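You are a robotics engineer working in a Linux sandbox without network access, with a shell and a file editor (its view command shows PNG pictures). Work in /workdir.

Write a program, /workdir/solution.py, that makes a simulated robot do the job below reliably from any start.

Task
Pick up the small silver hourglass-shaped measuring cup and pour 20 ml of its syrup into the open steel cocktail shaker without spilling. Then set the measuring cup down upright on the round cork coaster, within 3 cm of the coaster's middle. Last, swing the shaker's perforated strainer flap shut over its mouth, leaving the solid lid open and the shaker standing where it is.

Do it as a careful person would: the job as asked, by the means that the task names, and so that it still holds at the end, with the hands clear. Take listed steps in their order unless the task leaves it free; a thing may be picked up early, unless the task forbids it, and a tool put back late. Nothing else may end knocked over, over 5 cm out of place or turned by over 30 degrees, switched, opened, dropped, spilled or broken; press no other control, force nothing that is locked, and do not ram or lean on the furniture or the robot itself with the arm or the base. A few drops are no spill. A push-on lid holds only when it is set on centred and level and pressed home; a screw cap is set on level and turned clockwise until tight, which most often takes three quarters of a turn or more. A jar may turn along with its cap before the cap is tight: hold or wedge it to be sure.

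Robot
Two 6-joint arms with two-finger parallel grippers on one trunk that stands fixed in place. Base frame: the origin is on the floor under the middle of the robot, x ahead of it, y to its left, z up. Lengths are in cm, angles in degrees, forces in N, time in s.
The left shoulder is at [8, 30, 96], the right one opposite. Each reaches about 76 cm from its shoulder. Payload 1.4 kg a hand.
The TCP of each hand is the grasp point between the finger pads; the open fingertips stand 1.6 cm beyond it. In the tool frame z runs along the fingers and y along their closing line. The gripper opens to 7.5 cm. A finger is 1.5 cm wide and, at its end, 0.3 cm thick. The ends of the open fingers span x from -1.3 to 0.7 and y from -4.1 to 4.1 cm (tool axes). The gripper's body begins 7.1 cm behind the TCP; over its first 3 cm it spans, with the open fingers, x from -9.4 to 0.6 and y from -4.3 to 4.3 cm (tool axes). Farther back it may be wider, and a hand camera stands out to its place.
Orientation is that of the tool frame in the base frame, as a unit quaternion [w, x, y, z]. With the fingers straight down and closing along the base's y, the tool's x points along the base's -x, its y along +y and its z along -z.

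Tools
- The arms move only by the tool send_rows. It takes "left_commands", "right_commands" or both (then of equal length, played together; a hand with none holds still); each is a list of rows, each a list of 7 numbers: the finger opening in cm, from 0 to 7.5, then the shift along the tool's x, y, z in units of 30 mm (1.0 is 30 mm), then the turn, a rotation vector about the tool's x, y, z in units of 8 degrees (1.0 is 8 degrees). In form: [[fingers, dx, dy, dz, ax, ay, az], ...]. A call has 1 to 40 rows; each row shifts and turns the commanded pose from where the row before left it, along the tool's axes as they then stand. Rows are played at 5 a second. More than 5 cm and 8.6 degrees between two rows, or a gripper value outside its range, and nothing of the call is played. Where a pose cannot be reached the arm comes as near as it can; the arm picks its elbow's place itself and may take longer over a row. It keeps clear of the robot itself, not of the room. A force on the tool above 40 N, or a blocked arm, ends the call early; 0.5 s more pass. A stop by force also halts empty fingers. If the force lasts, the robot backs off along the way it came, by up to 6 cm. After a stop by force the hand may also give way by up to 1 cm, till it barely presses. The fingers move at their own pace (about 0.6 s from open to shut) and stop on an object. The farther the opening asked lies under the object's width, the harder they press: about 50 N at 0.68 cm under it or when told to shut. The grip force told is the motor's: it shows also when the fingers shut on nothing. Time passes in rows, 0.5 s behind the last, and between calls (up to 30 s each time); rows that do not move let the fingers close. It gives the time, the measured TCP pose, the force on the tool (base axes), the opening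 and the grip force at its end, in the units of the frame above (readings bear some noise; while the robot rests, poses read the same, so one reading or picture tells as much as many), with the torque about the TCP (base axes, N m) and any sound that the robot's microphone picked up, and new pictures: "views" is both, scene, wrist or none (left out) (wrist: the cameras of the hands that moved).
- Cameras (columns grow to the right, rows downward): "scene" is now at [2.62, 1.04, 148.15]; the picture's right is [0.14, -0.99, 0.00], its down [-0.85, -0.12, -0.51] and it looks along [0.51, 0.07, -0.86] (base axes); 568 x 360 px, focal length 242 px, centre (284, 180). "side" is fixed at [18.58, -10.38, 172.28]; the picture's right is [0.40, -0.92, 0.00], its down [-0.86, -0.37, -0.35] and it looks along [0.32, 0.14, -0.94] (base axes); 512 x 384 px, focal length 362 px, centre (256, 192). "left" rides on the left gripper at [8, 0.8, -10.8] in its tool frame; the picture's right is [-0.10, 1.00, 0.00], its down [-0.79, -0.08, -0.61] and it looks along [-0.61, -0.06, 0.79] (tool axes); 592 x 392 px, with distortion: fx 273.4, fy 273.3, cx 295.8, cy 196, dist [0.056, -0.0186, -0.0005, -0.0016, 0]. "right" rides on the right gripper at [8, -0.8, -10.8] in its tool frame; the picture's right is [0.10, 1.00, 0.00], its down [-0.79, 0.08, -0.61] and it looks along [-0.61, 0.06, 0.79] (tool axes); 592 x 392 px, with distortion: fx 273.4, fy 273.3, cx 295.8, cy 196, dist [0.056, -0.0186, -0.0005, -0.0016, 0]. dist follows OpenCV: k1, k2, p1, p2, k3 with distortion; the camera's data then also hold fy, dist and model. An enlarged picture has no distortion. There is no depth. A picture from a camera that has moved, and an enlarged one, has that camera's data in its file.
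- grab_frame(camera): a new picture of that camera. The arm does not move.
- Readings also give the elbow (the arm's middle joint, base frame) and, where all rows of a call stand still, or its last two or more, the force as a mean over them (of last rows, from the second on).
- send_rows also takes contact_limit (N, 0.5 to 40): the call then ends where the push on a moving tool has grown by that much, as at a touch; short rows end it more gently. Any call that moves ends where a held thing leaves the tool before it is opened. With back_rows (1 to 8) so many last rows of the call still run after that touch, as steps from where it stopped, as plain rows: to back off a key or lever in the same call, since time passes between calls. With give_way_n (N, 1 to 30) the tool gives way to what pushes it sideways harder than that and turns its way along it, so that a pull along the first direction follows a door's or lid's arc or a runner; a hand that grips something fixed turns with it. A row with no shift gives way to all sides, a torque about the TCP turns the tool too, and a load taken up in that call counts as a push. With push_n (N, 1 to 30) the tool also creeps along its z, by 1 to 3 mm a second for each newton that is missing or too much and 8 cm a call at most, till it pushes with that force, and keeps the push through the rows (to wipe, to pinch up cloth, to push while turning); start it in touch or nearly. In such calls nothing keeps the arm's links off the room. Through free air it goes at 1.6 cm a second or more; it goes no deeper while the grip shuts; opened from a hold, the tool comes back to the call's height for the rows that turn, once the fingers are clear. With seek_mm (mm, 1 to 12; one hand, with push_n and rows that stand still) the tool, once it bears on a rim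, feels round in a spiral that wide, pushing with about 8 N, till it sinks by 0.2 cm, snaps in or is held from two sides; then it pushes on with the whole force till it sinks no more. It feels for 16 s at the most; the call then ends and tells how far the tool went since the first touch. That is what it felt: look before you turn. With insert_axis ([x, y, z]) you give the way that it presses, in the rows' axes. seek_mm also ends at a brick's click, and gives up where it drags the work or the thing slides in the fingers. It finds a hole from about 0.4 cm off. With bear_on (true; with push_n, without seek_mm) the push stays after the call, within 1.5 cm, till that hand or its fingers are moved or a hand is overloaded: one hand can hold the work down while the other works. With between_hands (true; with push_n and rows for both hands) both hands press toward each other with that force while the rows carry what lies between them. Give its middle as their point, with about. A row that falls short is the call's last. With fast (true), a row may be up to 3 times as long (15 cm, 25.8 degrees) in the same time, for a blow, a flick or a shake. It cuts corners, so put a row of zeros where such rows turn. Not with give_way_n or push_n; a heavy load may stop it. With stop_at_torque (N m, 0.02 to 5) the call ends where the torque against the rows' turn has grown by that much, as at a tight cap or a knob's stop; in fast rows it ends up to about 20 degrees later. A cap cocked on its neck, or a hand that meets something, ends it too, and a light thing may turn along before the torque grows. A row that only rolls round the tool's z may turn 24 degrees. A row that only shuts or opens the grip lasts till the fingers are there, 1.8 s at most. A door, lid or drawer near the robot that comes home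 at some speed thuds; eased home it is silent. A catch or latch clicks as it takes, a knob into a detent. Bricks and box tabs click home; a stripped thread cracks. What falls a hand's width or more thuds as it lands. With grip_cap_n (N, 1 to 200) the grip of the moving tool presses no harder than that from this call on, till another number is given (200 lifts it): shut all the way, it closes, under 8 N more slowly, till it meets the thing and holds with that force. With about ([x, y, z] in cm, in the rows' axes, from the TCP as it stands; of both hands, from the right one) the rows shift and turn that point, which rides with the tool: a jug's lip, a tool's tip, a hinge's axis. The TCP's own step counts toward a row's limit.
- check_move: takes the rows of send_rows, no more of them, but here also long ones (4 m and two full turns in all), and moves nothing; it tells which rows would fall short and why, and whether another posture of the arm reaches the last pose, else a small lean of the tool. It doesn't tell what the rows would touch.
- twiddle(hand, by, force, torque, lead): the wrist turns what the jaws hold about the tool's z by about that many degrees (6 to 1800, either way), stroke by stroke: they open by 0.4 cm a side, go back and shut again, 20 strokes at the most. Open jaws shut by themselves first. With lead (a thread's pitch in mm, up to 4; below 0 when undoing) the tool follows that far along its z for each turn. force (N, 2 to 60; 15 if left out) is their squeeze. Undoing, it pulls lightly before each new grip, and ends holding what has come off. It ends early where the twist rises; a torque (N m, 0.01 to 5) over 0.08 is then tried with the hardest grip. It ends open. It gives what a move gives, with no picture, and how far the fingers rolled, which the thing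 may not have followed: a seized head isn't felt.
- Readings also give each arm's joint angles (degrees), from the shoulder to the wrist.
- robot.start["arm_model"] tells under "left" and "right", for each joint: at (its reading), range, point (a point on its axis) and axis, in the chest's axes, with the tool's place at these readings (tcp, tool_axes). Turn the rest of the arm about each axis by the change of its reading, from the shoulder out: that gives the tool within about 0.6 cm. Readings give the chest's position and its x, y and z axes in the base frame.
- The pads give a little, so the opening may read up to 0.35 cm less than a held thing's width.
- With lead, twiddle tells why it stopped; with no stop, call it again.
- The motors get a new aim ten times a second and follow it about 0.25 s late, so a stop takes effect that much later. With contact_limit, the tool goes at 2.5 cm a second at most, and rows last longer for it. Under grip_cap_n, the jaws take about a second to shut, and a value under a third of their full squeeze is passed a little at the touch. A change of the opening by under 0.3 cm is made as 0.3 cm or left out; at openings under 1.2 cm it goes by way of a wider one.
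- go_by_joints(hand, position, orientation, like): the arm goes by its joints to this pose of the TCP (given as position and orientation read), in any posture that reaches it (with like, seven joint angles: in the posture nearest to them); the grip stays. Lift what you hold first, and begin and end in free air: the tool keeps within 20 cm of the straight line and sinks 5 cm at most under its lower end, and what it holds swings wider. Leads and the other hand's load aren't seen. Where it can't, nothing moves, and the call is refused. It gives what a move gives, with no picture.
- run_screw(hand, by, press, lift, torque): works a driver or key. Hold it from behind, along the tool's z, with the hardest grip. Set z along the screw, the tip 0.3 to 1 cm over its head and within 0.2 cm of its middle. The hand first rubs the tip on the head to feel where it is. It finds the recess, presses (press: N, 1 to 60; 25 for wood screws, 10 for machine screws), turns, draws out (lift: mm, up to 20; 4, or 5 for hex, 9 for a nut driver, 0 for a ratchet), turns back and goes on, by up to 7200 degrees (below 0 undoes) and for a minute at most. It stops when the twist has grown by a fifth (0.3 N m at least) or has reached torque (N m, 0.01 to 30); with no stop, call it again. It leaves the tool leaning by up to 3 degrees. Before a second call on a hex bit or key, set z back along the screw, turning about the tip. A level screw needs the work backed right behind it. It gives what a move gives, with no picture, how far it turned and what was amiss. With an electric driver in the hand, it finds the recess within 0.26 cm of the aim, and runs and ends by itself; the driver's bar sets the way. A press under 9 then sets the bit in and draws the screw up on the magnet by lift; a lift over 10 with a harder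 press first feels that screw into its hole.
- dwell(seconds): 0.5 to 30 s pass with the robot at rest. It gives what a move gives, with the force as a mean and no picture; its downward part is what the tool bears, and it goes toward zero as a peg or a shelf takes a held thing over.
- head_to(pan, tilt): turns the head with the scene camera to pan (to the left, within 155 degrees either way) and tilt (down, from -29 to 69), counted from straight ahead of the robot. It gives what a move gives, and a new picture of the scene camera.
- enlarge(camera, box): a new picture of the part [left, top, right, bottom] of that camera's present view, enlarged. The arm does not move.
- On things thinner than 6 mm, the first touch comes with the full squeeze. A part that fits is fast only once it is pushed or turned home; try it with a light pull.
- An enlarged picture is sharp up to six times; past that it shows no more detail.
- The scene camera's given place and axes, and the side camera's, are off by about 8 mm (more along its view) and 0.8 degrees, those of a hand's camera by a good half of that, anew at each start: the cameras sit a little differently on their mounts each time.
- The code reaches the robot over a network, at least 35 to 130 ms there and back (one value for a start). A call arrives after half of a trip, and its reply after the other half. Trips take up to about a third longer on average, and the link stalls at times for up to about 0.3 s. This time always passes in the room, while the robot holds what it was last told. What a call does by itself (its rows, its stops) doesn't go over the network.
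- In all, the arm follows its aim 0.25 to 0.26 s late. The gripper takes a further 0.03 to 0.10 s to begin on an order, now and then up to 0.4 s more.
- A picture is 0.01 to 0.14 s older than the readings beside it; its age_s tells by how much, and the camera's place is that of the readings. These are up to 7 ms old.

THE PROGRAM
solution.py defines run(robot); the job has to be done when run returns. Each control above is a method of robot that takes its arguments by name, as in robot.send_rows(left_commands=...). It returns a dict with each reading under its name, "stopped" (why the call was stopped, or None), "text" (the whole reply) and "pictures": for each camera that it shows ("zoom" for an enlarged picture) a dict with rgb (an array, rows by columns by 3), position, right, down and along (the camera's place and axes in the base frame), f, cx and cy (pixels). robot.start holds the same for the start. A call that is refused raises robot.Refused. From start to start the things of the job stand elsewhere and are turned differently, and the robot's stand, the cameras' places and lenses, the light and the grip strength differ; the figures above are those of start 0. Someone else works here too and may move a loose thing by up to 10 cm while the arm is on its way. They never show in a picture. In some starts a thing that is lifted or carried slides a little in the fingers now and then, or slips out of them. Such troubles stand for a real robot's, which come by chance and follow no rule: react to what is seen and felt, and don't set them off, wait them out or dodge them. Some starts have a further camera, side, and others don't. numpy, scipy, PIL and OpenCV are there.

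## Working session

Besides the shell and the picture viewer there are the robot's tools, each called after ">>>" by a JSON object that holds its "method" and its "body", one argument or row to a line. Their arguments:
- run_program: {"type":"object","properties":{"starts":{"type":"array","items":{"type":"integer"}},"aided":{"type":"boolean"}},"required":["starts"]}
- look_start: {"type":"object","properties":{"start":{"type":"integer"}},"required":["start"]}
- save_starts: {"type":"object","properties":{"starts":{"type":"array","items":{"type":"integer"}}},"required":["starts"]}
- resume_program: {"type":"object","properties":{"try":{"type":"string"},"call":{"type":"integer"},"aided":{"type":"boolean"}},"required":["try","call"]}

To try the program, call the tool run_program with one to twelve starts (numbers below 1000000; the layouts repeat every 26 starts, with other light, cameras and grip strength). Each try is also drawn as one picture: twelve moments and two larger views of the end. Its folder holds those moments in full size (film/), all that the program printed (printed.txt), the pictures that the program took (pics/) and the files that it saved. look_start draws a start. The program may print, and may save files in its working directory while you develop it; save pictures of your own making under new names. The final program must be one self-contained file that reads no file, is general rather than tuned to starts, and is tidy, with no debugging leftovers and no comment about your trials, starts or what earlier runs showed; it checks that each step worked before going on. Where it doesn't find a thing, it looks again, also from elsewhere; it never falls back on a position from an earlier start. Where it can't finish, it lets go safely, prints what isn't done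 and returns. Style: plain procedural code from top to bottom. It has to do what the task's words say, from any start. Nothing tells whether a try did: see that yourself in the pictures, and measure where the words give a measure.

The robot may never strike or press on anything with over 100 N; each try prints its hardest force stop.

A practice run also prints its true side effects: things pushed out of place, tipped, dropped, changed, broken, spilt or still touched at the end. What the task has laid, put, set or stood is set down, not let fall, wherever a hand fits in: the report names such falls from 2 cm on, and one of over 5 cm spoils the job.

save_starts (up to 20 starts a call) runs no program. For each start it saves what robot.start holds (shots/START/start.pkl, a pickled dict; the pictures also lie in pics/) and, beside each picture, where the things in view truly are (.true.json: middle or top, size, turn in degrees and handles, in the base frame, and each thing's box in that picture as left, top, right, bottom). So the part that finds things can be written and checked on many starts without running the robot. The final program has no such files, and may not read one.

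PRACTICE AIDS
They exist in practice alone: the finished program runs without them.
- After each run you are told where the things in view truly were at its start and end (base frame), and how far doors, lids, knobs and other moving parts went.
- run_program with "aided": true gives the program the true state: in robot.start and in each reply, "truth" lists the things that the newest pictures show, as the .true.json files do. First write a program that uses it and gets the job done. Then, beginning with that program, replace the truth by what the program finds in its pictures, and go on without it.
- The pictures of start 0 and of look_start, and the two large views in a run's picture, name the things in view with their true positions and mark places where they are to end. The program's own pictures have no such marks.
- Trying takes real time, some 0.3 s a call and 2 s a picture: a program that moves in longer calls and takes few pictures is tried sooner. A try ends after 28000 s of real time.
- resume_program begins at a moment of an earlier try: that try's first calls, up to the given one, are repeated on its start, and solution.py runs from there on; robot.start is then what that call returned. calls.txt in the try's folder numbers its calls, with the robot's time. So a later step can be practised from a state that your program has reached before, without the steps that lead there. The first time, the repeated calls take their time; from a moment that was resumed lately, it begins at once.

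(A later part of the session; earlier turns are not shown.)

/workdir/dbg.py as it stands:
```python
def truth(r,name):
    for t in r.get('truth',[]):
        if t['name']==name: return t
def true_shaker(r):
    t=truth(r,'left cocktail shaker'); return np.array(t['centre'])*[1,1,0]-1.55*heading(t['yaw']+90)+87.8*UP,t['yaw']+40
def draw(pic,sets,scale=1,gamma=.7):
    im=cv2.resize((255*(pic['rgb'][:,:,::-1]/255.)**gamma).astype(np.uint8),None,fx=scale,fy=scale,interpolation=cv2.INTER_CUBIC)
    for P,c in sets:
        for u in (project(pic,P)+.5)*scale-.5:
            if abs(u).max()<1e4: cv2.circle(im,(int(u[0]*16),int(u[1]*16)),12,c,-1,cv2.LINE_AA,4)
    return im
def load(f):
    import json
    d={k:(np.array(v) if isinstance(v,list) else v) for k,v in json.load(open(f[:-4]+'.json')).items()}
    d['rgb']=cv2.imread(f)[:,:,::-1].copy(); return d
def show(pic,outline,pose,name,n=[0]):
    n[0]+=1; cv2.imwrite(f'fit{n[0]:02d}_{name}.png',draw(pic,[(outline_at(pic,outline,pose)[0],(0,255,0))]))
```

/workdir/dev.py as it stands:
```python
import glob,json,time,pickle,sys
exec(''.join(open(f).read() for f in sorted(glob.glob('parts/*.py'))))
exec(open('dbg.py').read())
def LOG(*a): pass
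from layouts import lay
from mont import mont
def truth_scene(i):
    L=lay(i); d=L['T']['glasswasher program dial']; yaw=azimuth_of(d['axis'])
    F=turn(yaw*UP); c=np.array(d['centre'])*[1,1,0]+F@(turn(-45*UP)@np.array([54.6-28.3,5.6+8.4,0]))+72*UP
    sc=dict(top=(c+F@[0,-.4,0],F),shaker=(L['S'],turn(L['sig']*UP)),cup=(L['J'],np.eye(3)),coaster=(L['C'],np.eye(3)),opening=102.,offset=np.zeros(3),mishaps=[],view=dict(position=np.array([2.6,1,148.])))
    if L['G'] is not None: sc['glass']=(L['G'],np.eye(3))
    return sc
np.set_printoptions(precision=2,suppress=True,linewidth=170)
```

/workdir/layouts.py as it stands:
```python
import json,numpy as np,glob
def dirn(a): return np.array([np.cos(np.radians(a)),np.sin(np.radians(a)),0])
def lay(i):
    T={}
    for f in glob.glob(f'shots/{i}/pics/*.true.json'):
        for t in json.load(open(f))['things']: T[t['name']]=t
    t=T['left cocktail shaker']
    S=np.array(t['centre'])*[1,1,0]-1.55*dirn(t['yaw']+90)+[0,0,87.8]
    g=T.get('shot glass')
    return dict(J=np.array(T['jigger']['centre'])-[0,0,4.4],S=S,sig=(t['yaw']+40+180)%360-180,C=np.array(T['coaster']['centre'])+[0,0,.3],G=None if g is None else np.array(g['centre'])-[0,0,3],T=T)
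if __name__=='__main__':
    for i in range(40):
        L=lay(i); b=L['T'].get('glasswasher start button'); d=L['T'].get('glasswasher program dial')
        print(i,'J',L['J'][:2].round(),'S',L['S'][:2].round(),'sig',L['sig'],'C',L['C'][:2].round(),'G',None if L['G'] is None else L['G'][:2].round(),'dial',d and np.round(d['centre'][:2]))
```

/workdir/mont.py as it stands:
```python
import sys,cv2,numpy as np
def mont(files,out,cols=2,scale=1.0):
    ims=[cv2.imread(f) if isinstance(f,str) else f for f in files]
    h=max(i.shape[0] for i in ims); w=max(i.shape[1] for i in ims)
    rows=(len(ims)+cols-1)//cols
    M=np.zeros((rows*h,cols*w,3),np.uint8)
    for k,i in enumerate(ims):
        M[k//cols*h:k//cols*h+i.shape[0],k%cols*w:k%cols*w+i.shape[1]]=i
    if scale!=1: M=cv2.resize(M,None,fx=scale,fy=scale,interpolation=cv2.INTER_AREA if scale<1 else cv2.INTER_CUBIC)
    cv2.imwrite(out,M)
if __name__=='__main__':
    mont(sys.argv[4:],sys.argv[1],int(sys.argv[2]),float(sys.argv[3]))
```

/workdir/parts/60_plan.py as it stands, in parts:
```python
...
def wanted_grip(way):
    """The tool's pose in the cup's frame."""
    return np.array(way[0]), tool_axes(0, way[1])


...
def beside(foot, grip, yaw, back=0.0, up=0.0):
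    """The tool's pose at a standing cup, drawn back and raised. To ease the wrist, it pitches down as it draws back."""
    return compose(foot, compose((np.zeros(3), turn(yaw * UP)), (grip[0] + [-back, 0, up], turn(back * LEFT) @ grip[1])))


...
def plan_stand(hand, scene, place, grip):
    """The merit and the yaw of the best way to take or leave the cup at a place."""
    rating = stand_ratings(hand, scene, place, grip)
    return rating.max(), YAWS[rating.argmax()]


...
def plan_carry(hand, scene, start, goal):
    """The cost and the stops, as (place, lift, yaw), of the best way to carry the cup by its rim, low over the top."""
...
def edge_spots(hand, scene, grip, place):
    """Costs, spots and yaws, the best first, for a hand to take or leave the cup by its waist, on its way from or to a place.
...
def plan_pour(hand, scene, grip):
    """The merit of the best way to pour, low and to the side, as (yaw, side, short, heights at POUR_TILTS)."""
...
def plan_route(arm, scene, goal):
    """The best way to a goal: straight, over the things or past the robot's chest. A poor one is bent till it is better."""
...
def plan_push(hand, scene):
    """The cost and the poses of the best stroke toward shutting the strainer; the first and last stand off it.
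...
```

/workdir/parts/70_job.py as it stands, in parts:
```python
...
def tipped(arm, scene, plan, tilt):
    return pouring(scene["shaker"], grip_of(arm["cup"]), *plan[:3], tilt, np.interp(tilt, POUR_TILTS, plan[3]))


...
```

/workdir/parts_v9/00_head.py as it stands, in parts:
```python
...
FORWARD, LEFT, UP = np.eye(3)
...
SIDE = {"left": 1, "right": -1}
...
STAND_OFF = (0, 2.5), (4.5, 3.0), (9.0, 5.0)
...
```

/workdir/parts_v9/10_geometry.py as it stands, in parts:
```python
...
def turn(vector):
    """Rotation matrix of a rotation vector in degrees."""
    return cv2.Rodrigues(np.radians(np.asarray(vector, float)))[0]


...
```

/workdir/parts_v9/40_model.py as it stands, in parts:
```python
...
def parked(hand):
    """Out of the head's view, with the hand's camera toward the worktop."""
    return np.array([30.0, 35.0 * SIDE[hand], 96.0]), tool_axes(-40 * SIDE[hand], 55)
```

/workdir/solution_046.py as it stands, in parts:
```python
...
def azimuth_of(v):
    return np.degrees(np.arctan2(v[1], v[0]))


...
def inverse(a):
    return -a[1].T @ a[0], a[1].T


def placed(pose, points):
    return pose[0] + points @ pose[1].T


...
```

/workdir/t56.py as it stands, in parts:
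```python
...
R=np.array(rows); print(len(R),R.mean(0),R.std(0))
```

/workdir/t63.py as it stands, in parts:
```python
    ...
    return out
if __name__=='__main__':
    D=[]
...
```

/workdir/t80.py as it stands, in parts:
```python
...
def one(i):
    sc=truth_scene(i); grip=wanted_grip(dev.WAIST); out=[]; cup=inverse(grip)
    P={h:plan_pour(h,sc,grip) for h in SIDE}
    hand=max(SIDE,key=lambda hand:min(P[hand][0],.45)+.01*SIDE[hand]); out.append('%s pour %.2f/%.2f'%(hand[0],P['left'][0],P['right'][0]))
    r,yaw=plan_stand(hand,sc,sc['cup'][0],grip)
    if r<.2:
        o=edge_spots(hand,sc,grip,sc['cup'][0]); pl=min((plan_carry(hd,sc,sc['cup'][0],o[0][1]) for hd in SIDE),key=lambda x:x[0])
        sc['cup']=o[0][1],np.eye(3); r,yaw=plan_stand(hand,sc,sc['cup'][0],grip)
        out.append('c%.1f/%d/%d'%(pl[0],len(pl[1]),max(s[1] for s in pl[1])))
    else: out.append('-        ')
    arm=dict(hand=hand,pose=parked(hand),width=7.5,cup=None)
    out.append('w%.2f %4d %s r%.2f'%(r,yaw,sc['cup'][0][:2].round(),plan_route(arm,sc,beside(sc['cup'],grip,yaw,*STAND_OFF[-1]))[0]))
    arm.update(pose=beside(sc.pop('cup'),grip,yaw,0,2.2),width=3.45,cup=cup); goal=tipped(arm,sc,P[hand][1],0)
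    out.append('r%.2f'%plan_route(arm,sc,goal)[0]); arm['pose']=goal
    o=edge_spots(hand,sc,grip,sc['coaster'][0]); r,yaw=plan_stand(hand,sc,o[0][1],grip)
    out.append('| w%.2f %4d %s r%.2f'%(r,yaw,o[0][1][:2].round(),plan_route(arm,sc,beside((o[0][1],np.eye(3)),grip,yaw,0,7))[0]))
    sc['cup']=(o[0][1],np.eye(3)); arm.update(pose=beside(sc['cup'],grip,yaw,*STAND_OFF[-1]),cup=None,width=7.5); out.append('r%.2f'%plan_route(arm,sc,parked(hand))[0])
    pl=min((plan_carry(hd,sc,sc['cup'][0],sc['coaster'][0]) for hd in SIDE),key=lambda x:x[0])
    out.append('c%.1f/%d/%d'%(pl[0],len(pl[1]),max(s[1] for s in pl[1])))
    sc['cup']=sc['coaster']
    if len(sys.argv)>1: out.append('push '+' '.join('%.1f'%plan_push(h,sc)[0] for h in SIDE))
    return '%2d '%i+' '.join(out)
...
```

```bash
cd /workdir && export OMP_NUM_THREADS=1 && nproc && python3 - <<'E'
from dev import *
for i in range(26):
    sc=truth_scene(i); inv=inverse(sc['top'])
    f=lambda n: placed(inv,sc[n][0])[:2].round(0) if n in sc else None
    print(i,'top',sc['top'][0][:2].round(1),round(azimuth_of(sc['top'][1][:,0])),'J',f('cup'),'S',f('shaker'),round(azimuth_of(sc['shaker'][1][:,0])),'C',f('coaster'),'G',f('glass'),'dJS %.0f dCS %.0f dJC %.0f'%tuple(np.linalg.norm((sc[a][0]-sc[b][0])[:2]) for a,b in (('cup','shaker'),('coaster','shaker'),('cup','coaster'))))
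E
```

```text
1
0 top [54.9  5.3] 45 J [-16.  11.] S [13. -3.] -158 C [-10. -17.] G [13. 10.] dJS 33 dCS 27 dJC 29
1 top [54.9  5.3] 45 J [-8. 19.] S [ 10. -14.] -81 C [-11.  -6.] G [13. 11.] dJS 38 dCS 22 dJC 26
2 top [58.5  1.7] 45 J [-23.  13.] S [ 2. -8.] -146 C [-9. 10.] G [13. 20.] dJS 32 dCS 21 dJC 14
3 top [58.5  8.8] 45 J [-22.   9.] S [-3. -2.] -95 C [-17. -17.] G [ 6. 15.] dJS 22 dCS 21 dJC 27
4 top [54.9  5.3] 45 J [-8.  4.] S [10. -5.] -129 C [-10. -11.] G [13. 19.] dJS 20 dCS 20 dJC 16
5 top [58.5  8.8] 45 J [-23.  12.] S [-6. 14.] 9 C [-17. -11.] G [ 6. 15.] dJS 17 dCS 28 dJC 24
6 top [57.6  9.9] 0 J [-12.  17.] S [  6. -19.] -62 C [-21. -14.] G [13.  4.] dJS 40 dCS 27 dJC 32
7 top [54.9  5.3] 45 J [-22.  12.] S [-9.  4.] -11 C [-16. -13.] G [ 9. 15.] dJS 16 dCS 19 dJC 26
8 top [58.5  1.7] 45 J [-14.  19.] S [11. -6.] 41 C [-12.  -9.] G [24. 15.] dJS 36 dCS 24 dJC 28
9 top [54.9  5.3] 45 J [-16.   2.] S [ 9. -3.] -157 C [ -6. -17.] G [13. 10.] dJS 25 dCS 21 dJC 22
10 top [54.9  5.3] 45 J [-5. 13.] S [12.  4.] -120 C [-20.   6.] G [13. 19.] dJS 20 dCS 32 dJC 16
11 top [58.5  1.7] 45 J [-9.  9.] S [12. -2.] 82 C [ -1. -13.] G [20. 15.] dJS 23 dCS 17 dJC 23
12 top [54.9  5.3] 45 J [-11.  10.] S [4. 4.] -71 C [-17. -13.] G [13. 18.] dJS 16 dCS 27 dJC 23
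13 top [58.5  8.8] 45 J [-11.  14.] S [  3. -13.] 59 C [-19.   4.] G [ 8. 15.] dJS 30 dCS 28 dJC 13
14 top [54.9  5.3] 45 J [-14.   8.] S [ 8. -3.] -68 C [-4. -4.] G [20. 15.] dJS 25 dCS 12 dJC 16
15 top [62.   5.3] 45 J [-10.  16.] S [7. 3.] 22 C [ -6. -12.] G [10. 15.] dJS 21 dCS 20 dJC 29
16 top [58.5  8.8] 45 J [-19.  12.] S [ 14. -10.] 38 C [ 0. -8.] G [16. 15.] dJS 39 dCS 14 dJC 27
17 top [58.5  8.8] 45 J [-0.  9.] S [-2. -2.] -128 C [-21.  -9.] G [20. 15.] dJS 12 dCS 20 dJC 28
18 top [54.9  5.3] 45 J [-20.  18.] S [-14.   0.] -72 C [-14. -18.] G [ 5. 15.] dJS 19 dCS 18 dJC 36
19 top [58.5  8.8] 45 J [-12.  17.] S [2. 5.] 105 C [-18. -18.] G [13. 10.] dJS 19 dCS 30 dJC 35
20 top [54.9  5.3] 45 J [-2. 16.] S [15. -9.] 177 C [-10.  -4.] G [13.  7.] dJS 30 dCS 26 dJC 22
21 top [58.5  1.7] 45 J [-18.  19.] S [-8.  9.] 23 C [-21. -15.] G [ 9. 15.] dJS 14 dCS 27 dJC 33
22 top [54.9  5.3] 45 J [-9. 12.] S [-7. -2.] 20 C [-15. -14.] G [13. 18.] dJS 14 dCS 14 dJC 26
23 top [54.9  5.3] 45 J [-9.  3.] S [ 14. -10.] 19 C [-13. -10.] G [13.  4.] dJS 27 dCS 27 dJC 14
24 top [54.9 -8.9] 45 J [-6. 15.] S [14. -7.] -61 C [-3. -9.] G [13.  7.] dJS 30 dCS 17 dJC 24
25 top [54.9  5.3] 45 J [10. 17.] S [9. 5.] -135 C [ -3. -15.] G [23. 15.] dJS 12 dCS 23 dJC 35
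```

```bash
cd /workdir && cat > t100.py <<'E'
import os; os.environ['OMP_NUM_THREADS']='1'
import dev,sys,traceback
from dev import *
def synth(k):
    r=np.random.default_rng(1000+k)
    while True:
        sc=truth_scene(int(r.integers(26))); top=sc['top']
        P=dict(cup=(r.uniform(-23,5),r.uniform(2,19),0),shaker=(r.uniform(-14,15),r.uniform(-17,14),15.8),coaster=(r.uniform(-21,0),r.uniform(-18,10),.6),glass=(r.uniform(5,24),r.uniform(4,20),0))
        Q={n:placed(top,np.array(p)) for n,p in P.items()}
        d=lambda a,b:np.linalg.norm((Q[a]-Q[b])[:2])
        if min(d('cup','shaker'),d('coaster','shaker'),d('cup','coaster'),d('glass','shaker')+2,d('glass','cup')+1,d('glass','coaster'))<12: continue
        if np.linalg.norm(Q['shaker'][:2])>76 or np.linalg.norm(Q['cup'][:2])>60: continue
        for n in Q: sc[n]=(Q[n],turn(r.uniform(0,360)*UP) if n=='shaker' else np.eye(3))
        return sc
def one(sc):
    grip=wanted_grip(dev.WAIST); out=['S%s %d'%(sc['shaker'][0][:2].round(),azimuth_of(sc['shaker'][1][:,0]))]; cup=inverse(grip); bad=[]
    P={h:plan_pour(h,sc,grip) for h in SIDE}
    hand=max(SIDE,key=lambda hand:min(P[hand][0],.45)+.01*SIDE[hand]); out.append('%s pour %.2f/%.2f'%(hand[0],P['left'][0],P['right'][0]))
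    if P[hand][0]<0: bad.append('POUR')
    r,yaw=plan_stand(hand,sc,sc['cup'][0],grip)
    if r<.2:
        o=edge_spots(hand,sc,grip,sc['cup'][0]); pl=min((plan_carry(hd,sc,sc['cup'][0],o[0][1]) for hd in SIDE),key=lambda x:x[0])
        sc['cup']=o[0][1],np.eye(3); r,yaw=plan_stand(hand,sc,sc['cup'][0],grip)
        out.append('c%.1f/%d/%d'%(pl[0],len(pl[1]),max(s[1] for s in pl[1])))
        if pl[0]>15: bad.append('CARRY1')
    else: out.append('-')
    arm=dict(hand=hand,pose=parked(hand),width=7.5,cup=None); R=[]
    R.append(plan_route(arm,sc,beside(sc['cup'],grip,yaw,*STAND_OFF[-1]))[0]); out.append('w%.2f %s'%(r,sc['cup'][0][:2].round()))
    if r<0: bad.append('WAIST')
    arm.update(pose=beside(sc.pop('cup'),grip,yaw,0,2.2),width=3.45,cup=cup); goal=tipped(arm,sc,P[hand][1],0)
    R.append(plan_route(arm,sc,goal)[0]); arm['pose']=goal
    o=edge_spots(hand,sc,grip,sc['coaster'][0]); r,yaw=plan_stand(hand,sc,o[0][1],grip)
    out.append('| w%.2f %s'%(r,o[0][1][:2].round())); R.append(plan_route(arm,sc,beside((o[0][1],np.eye(3)),grip,yaw,0,7))[0])
    sc['cup']=(o[0][1],np.eye(3)); arm.update(pose=beside(sc['cup'],grip,yaw,*STAND_OFF[-1]),cup=None,width=7.5); R.append(plan_route(arm,sc,parked(hand))[0])
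    pl=min((plan_carry(hd,sc,sc['cup'][0],sc['coaster'][0]) for hd in SIDE),key=lambda x:x[0])
    out.append('c%.1f/%d/%d'%(pl[0],len(pl[1]),max(s[1] for s in pl[1])))
    if pl[0]>15: bad.append('CARRY2')
    if min(R)<-.1: bad.append('ROUTE')
    out.append('r%.2f'%min(R)); sc['cup']=sc['coaster']
    pu=[plan_push(h,sc) for h in SIDE]; b=min(pu,key=lambda p:p[0])
    out.append('push %.1f>%d'%(b[0],b[2]))
    if b[0]>15: bad.append('PUSH')
    return ' '.join(out+bad)
if __name__=='__main__':
    for k in range(int(sys.argv[1]),int(sys.argv[2])):
        t=time.time()
        try: s=one(synth(k))
        except Exception as e: s='EXC '+traceback.format_exc()[-200:].replace('\n',' ')
        print(k,s,'%ds'%(time.time()-t),flush=True)
E
timeout 560 python3 t100.py 0 60 > v/mc0.txt; cat v/mc0.txt
```

```text
0 S[62. -4.] -134 l pour 0.78/0.80 - w0.31 [48. 21.] | w0.62 [46. 21.] c0.9/6/2 r0.47 push 0.1>0 11s
1 S[51. 23.] 118 l pour 0.77/0.46 c0.7/4/2 w0.24 [37. 27.] | w0.24 [37. 27.] c1.9/10/2 r0.31 push 0.1>0 12s
2 S[46.  5.] 8 l pour 0.80/0.80 c2.3/8/2 w0.44 [40. 15.] | w0.20 [ 43. -12.] c0.8/5/2 r0.28 push 0.1>0 15s
3 S[54. 13.] -105 l pour 0.80/0.72 c1.2/7/2 w0.61 [45. 20.] | w0.61 [45. 20.] c1.6/9/2 r0.47 push 0.1>0 15s
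4 S[51.  5.] -63 l pour 0.80/0.80 c1.4/8/2 w0.61 [45. 20.] | w0.61 [45. 20.] c2.3/12/2 r0.47 push 0.1>0 15s
5 S[71.  6.] -173 l pour 0.59/-0.61 c0.6/4/2 w0.61 [45. 20.] | w0.61 [45. 20.] c1.0/7/2 r0.23 push 0.1>0 10s
6 S[75. -3.] -40 r pour -11.24/-0.21 c1.0/6/2 w0.50 [ 44. -13.] | w0.50 [ 44. -13.] c0.6/4/2 r0.40 push 0.8>0 POUR 7s
7 S[46. -5.] -38 l pour 0.78/0.80 c1.0/6/2 w0.52 [44. 12.] | w0.52 [44. 12.] c4.6/16/2 r0.47 push 0.1>0 16s
8 S[65. 11.] -106 l pour 0.80/0.46 c1.2/8/2 w0.61 [45. 20.] | w0.61 [45. 20.] c1.4/8/2 r0.47 push 0.1>0 12s
9 S[42.  1.] 175 l pour 0.80/0.80 c2.1/7/2 w0.61 [45. 20.] | w0.61 [45. 20.] c7.2/12/17 r0.47 push 0.1>0 17s
10 S[57. 22.] -119 l pour 0.80/-0.15 - w0.37 [42. 16.] | w0.61 [45. 20.] c1.8/10/2 r0.47 push 0.1>0 11s
11 S[71.  4.] 106 l pour 0.46/-0.30 c0.9/6/2 w0.60 [44. 19.] | w0.60 [44. 19.] c1.5/9/2 r0.17 push 0.2>0 9s
12 S[61.  7.] 122 l pour 0.80/0.60 c0.8/6/2 w0.61 [46. 14.] | w0.61 [46. 14.] c1.5/9/2 r0.34 push 0.1>0 12s
13 S[54. 12.] -162 l pour 0.80/0.82 c0.9/6/2 w0.60 [44. 19.] | w0.60 [44. 19.] c1.4/8/2 r0.47 push 0.1>0 13s
14 S[73. 15.] -156 l pour 0.81/-13.36 - w0.56 [45. 13.] | w0.61 [45. 13.] c0.7/4/2 r0.38 push 0.1>0 5s
15 S[53.  1.] -15 l pour 0.80/0.84 - w0.22 [52. 22.] | w0.60 [44. 19.] c2.4/12/2 r0.47 push 0.1>0 12s
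16 S[75. -3.] -4 r pour -11.59/-0.17 c1.0/6/2 w0.50 [ 44. -13.] | w0.52 [ 49. -18.] c0.6/4/2 r0.00 push 9807058.4>51 POUR PUSH 6s
17 S[68. -3.] 54 l pour 0.43/0.80 - w0.67 [42. 18.] | w0.61 [45. 20.] c1.1/6/2 r0.27 push 3.6>40 7s
18 S[62. 12.] -125 l pour 0.80/0.66 - w0.21 [36. 10.] | w0.61 [45. 20.] c1.5/9/2 r0.47 push 0.1>0 10s
19 S[73.  1.] -176 l pour 0.05/-0.50 c0.5/3/2 w0.52 [44. 12.] | w0.52 [44. 12.] c1.4/9/2 r0.00 push 0.1>0 8s
20 S[60.  1.] 38 l pour 0.74/0.80 c0.6/4/2 w0.61 [45. 20.] | w0.61 [45. 20.] c1.3/7/2 r0.30 push 1.2>0 13s
21 S[ 55. -10.] -94 l pour 0.77/0.80 c1.2/8/2 w0.61 [45. 20.] | w0.61 [45. 20.] c0.9/6/2 r0.47 push 0.1>0 15s
22 S[67. -4.] 31 l pour 0.81/0.80 c0.8/6/2 w0.61 [45. 20.] | w0.61 [45. 20.] c1.6/8/2 r0.33 push 2.8>0 10s
23 S[45.  8.] 156 l pour 0.79/0.74 c3.8/6/2 w0.61 [45. 20.] | w0.61 [45. 20.] c4.7/10/2 r0.36 push 0.1>0 16s
24 S[48. 10.] -98 l pour 0.75/0.80 - w0.20 [35.  2.] | w0.28 [36.  4.] c1.2/7/2 r0.32 push 0.1>0 13s
25 S[47.  8.] 65 l pour 0.73/0.78 c0.8/4/2 w0.19 [33.  8.] | w0.19 [33.  8.] c1.7/9/2 r0.37 push 0.1>0 14s
26 S[62. -4.] -75 l pour 0.69/0.80 c0.6/4/2 w0.60 [44. 19.] | w0.60 [44. 19.] c1.9/11/2 r0.61 push 0.1>0 12s
27 S[60.  9.] -96 l pour 0.80/0.80 c0.4/3/2 w0.61 [45. 20.] | w0.61 [45. 20.] c1.6/9/2 r0.47 push 0.1>0 13s
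28 S[58.  7.] 167 l pour 0.85/0.55 c0.9/6/2 w0.61 [45. 20.] | w0.61 [45. 20.] c1.0/5/2 r0.31 push 0.1>0 13s
29 S[74.  2.] -56 l pour -0.01/-5.66 c0.7/5/2 w0.49 [44. 12.] | w0.49 [44. 12.] c1.7/11/2 r0.43 push 0.4>0 POUR 6s
30 S[47. 17.] 51 l pour 0.73/0.79 c0.5/4/2 w0.25 [35. 10.] | w0.25 [35. 10.] c1.4/9/2 r0.29 push 0.1>0 12s
31 S[71. 10.] -103 l pour 0.79/-11.58 c1.2/7/2 w0.61 [46. 14.] | w0.61 [46. 14.] c1.3/8/2 r0.58 push 0.1>0 8s
32 S[62.  8.] -97 l pour 0.80/0.79 - w0.28 [33.  3.] | w0.52 [44. 12.] c1.8/11/2 r0.47 push 0.1>0 9s
33 S[68. -4.] -17 l pour 0.57/0.70 c0.9/6/2 w0.61 [46. 14.] | w0.61 [46. 14.] c1.9/11/2 r0.40 push 0.5>0 8s
34 S[70.  9.] 84 l pour 0.60/-5.70 - w0.43 [40. 15.] | w0.61 [45. 20.] c1.6/10/2 r0.23 push 0.7>0 6s
35 S[69. 18.] 83 l pour 0.71/-12.35 - w0.21 [39. 11.] | w0.60 [44. 19.] c1.0/6/2 r0.42 push 0.6>0 6s
36 S[59. 13.] 115 l pour 0.68/0.69 c1.4/8/2 w0.61 [45. 20.] | w0.61 [45. 20.] c1.8/11/2 r0.27 push 0.1>0 12s
37 S[57. 17.] 79 l pour 0.73/0.71 c0.6/4/2 w0.52 [44. 12.] | w0.52 [44. 12.] c1.0/7/2 r0.37 push 0.2>0 11s
38 S[67.  7.] 98 l pour 0.51/0.46 - w0.25 [47. 12.] | w0.61 [46. 14.] c1.2/7/2 r0.15 push 0.1>0 8s
39 S[74.  4.] 96 l pour -0.34/-11.86 - w0.38 [43. 17.] | w0.61 [45. 20.] c1.4/7/2 r0.00 push 0.9>0 POUR 5s
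40 S[67.  8.] 52 l pour 0.65/0.46 c0.6/4/2 w0.44 [41. 16.] | w0.44 [41. 16.] c1.6/10/2 r0.25 push 2.0>0 8s
41 S[68.  4.] 115 l pour 0.46/0.22 c0.7/5/2 w0.47 [43. 18.] | w0.47 [43. 18.] c0.9/6/2 r0.17 push 0.1>0 9s
42 S[72.  6.] 5 l pour 0.59/-5.66 c0.6/4/2 w0.60 [44. 19.] | w0.60 [44. 19.] c1.0/7/2 r0.28 push 9.3>51 7s
43 S[75.  8.] -94 l pour 0.31/-12.46 c0.9/6/2 w0.60 [44. 19.] | w0.60 [44. 19.] c1.4/9/2 r0.47 push 0.2>0 7s
44 S[68.  7.] 5 l pour 0.80/0.33 c0.5/4/2 w0.60 [44. 19.] | w0.60 [44. 19.] c1.7/10/2 r0.46 push 3.8>0 8s
45 S[46. 14.] -79 l pour 0.80/0.80 c0.7/4/2 w0.25 [35. 10.] | w0.25 [35. 10.] c1.3/8/2 r0.42 push 0.1>0 15s
46 S[60. -0.] -50 l pour 0.80/0.80 c0.3/2/2 w0.61 [45. 20.] | w0.61 [45. 20.] c1.8/10/2 r0.47 push 0.1>0 13s
47 S[55. 16.] 138 l pour 0.72/0.65 c0.6/4/2 w0.35 [39. 14.] | w0.34 [44. -6.] c0.9/6/2 r0.32 push 0.1>0 13s
48 S[46.  4.] 120 l pour 0.72/0.92 c1.2/6/2 w0.44 [40. 15.] | w0.20 [ 43. -12.] c0.7/5/2 r0.28 push 0.1>0 16s
```

```bash
cd /workdir && cat parts/40_model.py
```

```text
# ---------------------------------------------------------------- reach and clearance


def shoulder_of(hand):
    return np.array([6.0, 30.0 * SIDE[hand], 96.0])


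def posture(hand, p, R, wrist_error=0.0):
    """For tool poses: the room left to the joints' limits (degrees) and points along the arm."""
    wrist = p - R @ WRIST_TO_TCP
    out = unit((wrist - shoulder_of(hand)) * [1, 1, 0])
    left = np.cross(UP, out)
    z = R[:, :, 2]
    link = np.arctan2((z * out).sum(1), z[:, 2]) % (2 * np.pi)
    swing = np.degrees(np.arcsin(np.clip((z * left).sum(1), -1, 1)))
    roll = np.degrees(np.arctan2((R[:, :, 0] * left).sum(1), (R[:, :, 1] * left).sum(1)))
    knuckle = wrist - LINK * (np.sin(link)[:, None] * out + np.cos(link)[:, None] * UP)
    shoulder = shoulder_of(hand) + 2 * out
    far, high = ((knuckle - shoulder) * out).sum(1), (knuckle - shoulder)[:, 2]
    length = np.hypot(far, high)
    bend = np.arccos(np.clip((length ** 2 - UPPER_ARM ** 2 - FOREARM ** 2) / (2 * UPPER_ARM * FOREARM), -1, 1))
    lean = np.arctan2(far, high) - np.arctan2(FOREARM * np.sin(bend), UPPER_ARM + FOREARM * np.cos(bend))
    elbow = shoulder + UPPER_ARM * (np.sin(lean)[:, None] * out + np.cos(lean)[:, None] * UP)
    nod = np.degrees(link - lean - bend) - FOREARM_SLANT - wrist_error
    spare = np.min([7 * (UPPER_ARM + FOREARM - 0.3 - length), 150 - np.degrees(bend), 86 - np.abs(nod), 80 - np.abs(swing),
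                    114 - np.abs(roll)], 0)
    joints = [wrist, knuckle] + [knuckle + (elbow - knuckle) * t for t in (0.25, 0.5, 0.75, 1.0)]
    return spare, np.stack(joints, 1)


def finger_shape(z):
    """A finger's thickness and the x of its upper edge, along the tool's z."""
    return np.interp(z, [-6.0, -1.4, 1.5], [2.3, 0.62, 0.3]), np.interp(z, [-6.0, -4.2, 0.2, 1.5], [-9.0, -5.2, -2.0, -1.3])


def finger_points(width, step=1.5):
    """Points along the edges of both fingers, in the tool frame."""
    z = np.arange(1.5, -6.1, -step)
    thick, back = finger_shape(z)
    edges = (0.8 + 0 * z, thick), ((back + 0.8) / 2, 0.8 * thick), (back, 0.2 + 0.25 * thick)
    return np.vstack([np.stack([x, s * (width / 2 + y), z], 1) for s in (-1, 1) for x, y in edges])


def body_points():
    """Points on the hull of the gripper's body and its camera, in the tool frame."""
    body = grid([-9.4, -6.1, -2.7], [-4.3, -1.5, 1.5, 4.3], [-7.1, -10.1])
    underside = grid([0.8], np.linspace(-4.3, 4.3, 6), [-6.4, -8.3, -10.1])
    motor = grid([-7.0, -1.7], [-2.3, 2.3], [-13.0])
    stalk = [(x, 0, -12.3) for x in (1.0, 3.5, 6.0)]
    camera = grid([8.0, 10.6], [-2.0, 2.0], [-11.0, -13.8])
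    return np.vstack([body, underside, motor, stalk, camera])


def cup_points(pose, heights=(0, 6.0, CUP_HEIGHT)):
    """Points on the hull of the measuring cup."""
    return placed(pose, np.vstack([ring(z * UP, np.interp(z, CUP_Z, CUP_R), 1.3)[0] for z in heights]))


def hand_points(width, cup=None):
    """The hull of a hand and of the cup that it may hold."""
    return np.vstack([finger_points(width), body_points()] + ([] if cup is None else [cup_points(cup)]))


def outside_both(a, b):
    """Distance from a solid, given the distances along two of its independent directions."""
    return np.hypot(np.maximum(a, 0), np.maximum(b, 0)) + np.minimum(np.maximum(a, b), 0)


def outside_column(P, foot, radius, height):
    x, y, z = np.moveaxis(P - foot, -1, 0)
    return outside_both(np.hypot(x, y) - radius, np.abs(z - height / 2) - height / 2)


def outside_flap(Q, azimuth, opening, radius, dome):
    hinge, up, normal, axis = flap_frame(azimuth, opening)
    u, s, w = ((Q - hinge) @ direction for direction in (up, axis, normal))
    off_centre = np.hypot(u - HINGE_RADIUS, s)
    disc = outside_both(off_centre - radius, np.maximum(-0.3 - w, w - 0.3 - dome * np.maximum(1 - off_centre ** 2 / radius ** 2, 0)))
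    tab = outside_both(outside_both(np.abs(u - 8.2) - 1.2, np.abs(s) - 1.0), np.abs(w - 0.3) - 0.2)
    return np.minimum(disc, tab)


def outside_things(P, scene, ignore):
    """Distance of points from the furniture, the wall and its switch, the robot's deck and the things.

    With the top ignored, only what reaches below it has to keep away from its edges.
    """
    u, v, z = np.moveaxis(placed(inverse(scene["top"]), P), -1, 0)
    Q, foot = placed(inverse(scene["shaker"]), P), -SHAKER_HEIGHT * UP
    off_edge = outside_both(np.abs(u) - TOP_HALF[0], np.abs(v) - TOP_HALF[1])
    gaps = [np.where(z < 0.3, off_edge, 99) if "top" in ignore else outside_both(off_edge, z), outside_both(off_edge - 4, z + 6),
            27 - u, np.maximum(v + 22.5, 19 - u), np.maximum(v + 31, np.maximum(-27 - u, z - 15.5)),
            np.maximum(P[..., 0] - 16, P[..., 2] - 89), outside_flap(Q, LID_AZIMUTH, FLAP_OPEN, 3.5, 1.2)]
    if "tin" not in ignore:
        gaps.append(outside_column(Q, foot, SHAKER_RADIUS, SHAKER_HEIGHT))
        gaps.append(outside_column(Q, foot + 5 * heading(HANDLE_AZIMUTH), 2.1, SHAKER_HEIGHT - 0.8))
    if "strainer" not in ignore:
        gaps.append(outside_flap(Q, 0, scene["opening"], 3.2, 0))
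    if "glass" in scene:
        gaps.append(outside_column(P, scene["glass"][0], 2.7, 6))
    if "cup" in scene and "cup" not in ignore:
        gaps.append(outside_column(P, scene["cup"][0], CUP_R[-1], CUP_HEIGHT))
    return np.min(gaps, 0)


def merit(hand, poses, scene, points, gaps, ignore=()):
    """For each tool pose: below 0 if it is out of reach or too close to something, up to 1 if it is comfortable.

    Gaps are the least and the wanted clearance. Poses like those at which the hand has had trouble count for less.
    """
    p, R = (np.array(x) for x in zip(*poses))
    spare, joints = posture(hand, p, R, scene.get(hand + " wrist error", 0.0))
    rating = np.minimum(spare / 15, 1)
    near = np.flatnonzero(rating > -0.3)
    for part in np.array_split(near, len(near) // 500 + 1):
        P = p[part, None] + points @ R[part].transpose(0, 2, 1)
        off_robot = np.minimum(outside_column(P, parked(OTHER[hand])[0] - 2 * UP, 10, 32),
                               outside_column(P, shoulder_of(hand) - 10 * UP, 7, 17))
        gap = np.minimum(np.minimum(outside_things(P, scene, ignore), off_robot).min(1),
                         outside_things(joints[part], scene, ignore).min(1) - ARM_RADIUS)
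        rating[part] = np.minimum(rating[part], (gap - gaps[0]) / (gaps[1] - gaps[0]))
    for where, (place, axes) in scene["mishaps"]:
        rating[(where == hand) & (rating > 0) & (np.linalg.norm(p - place, axis=1) < 8) & (R[:, :, 2] @ axes[:, 2] > 0.96)] /= 2
    return np.where(spare / 15 > -0.3, rating, rating - 5)


def cost_of(rating):
    return np.exp(-5 * np.maximum(rating, -3))


def parked(hand):
    """Out of the head's view, with the hand's camera toward the worktop."""
    return np.array([30.0, 35.0 * SIDE[hand], 96.0]), tool_axes(-40 * SIDE[hand], 55)
```

```bash
cd /workdir && cat > fresh.py <<'E'
import sys,glob,random
used={int(d.split('start')[1]) for d in glob.glob('runs/*_start*')}
random.seed(len(used))
out=[]
for L in map(int,sys.argv[1:]):
    while True:
        s=random.randrange(5000,38000)*26+L
        if s not in used and s not in out: break
    out.append(s)
print(out)
E
python3 fresh.py 4 5 7 8 9 10 13 14 18 19 22 23; cmp solution.py solution_046.py && echo same
```

```text
[818354, 778783, 470919, 434650, 522349, 553316, 357045, 277538, 557952, 782723, 283084, 963713]
same
```

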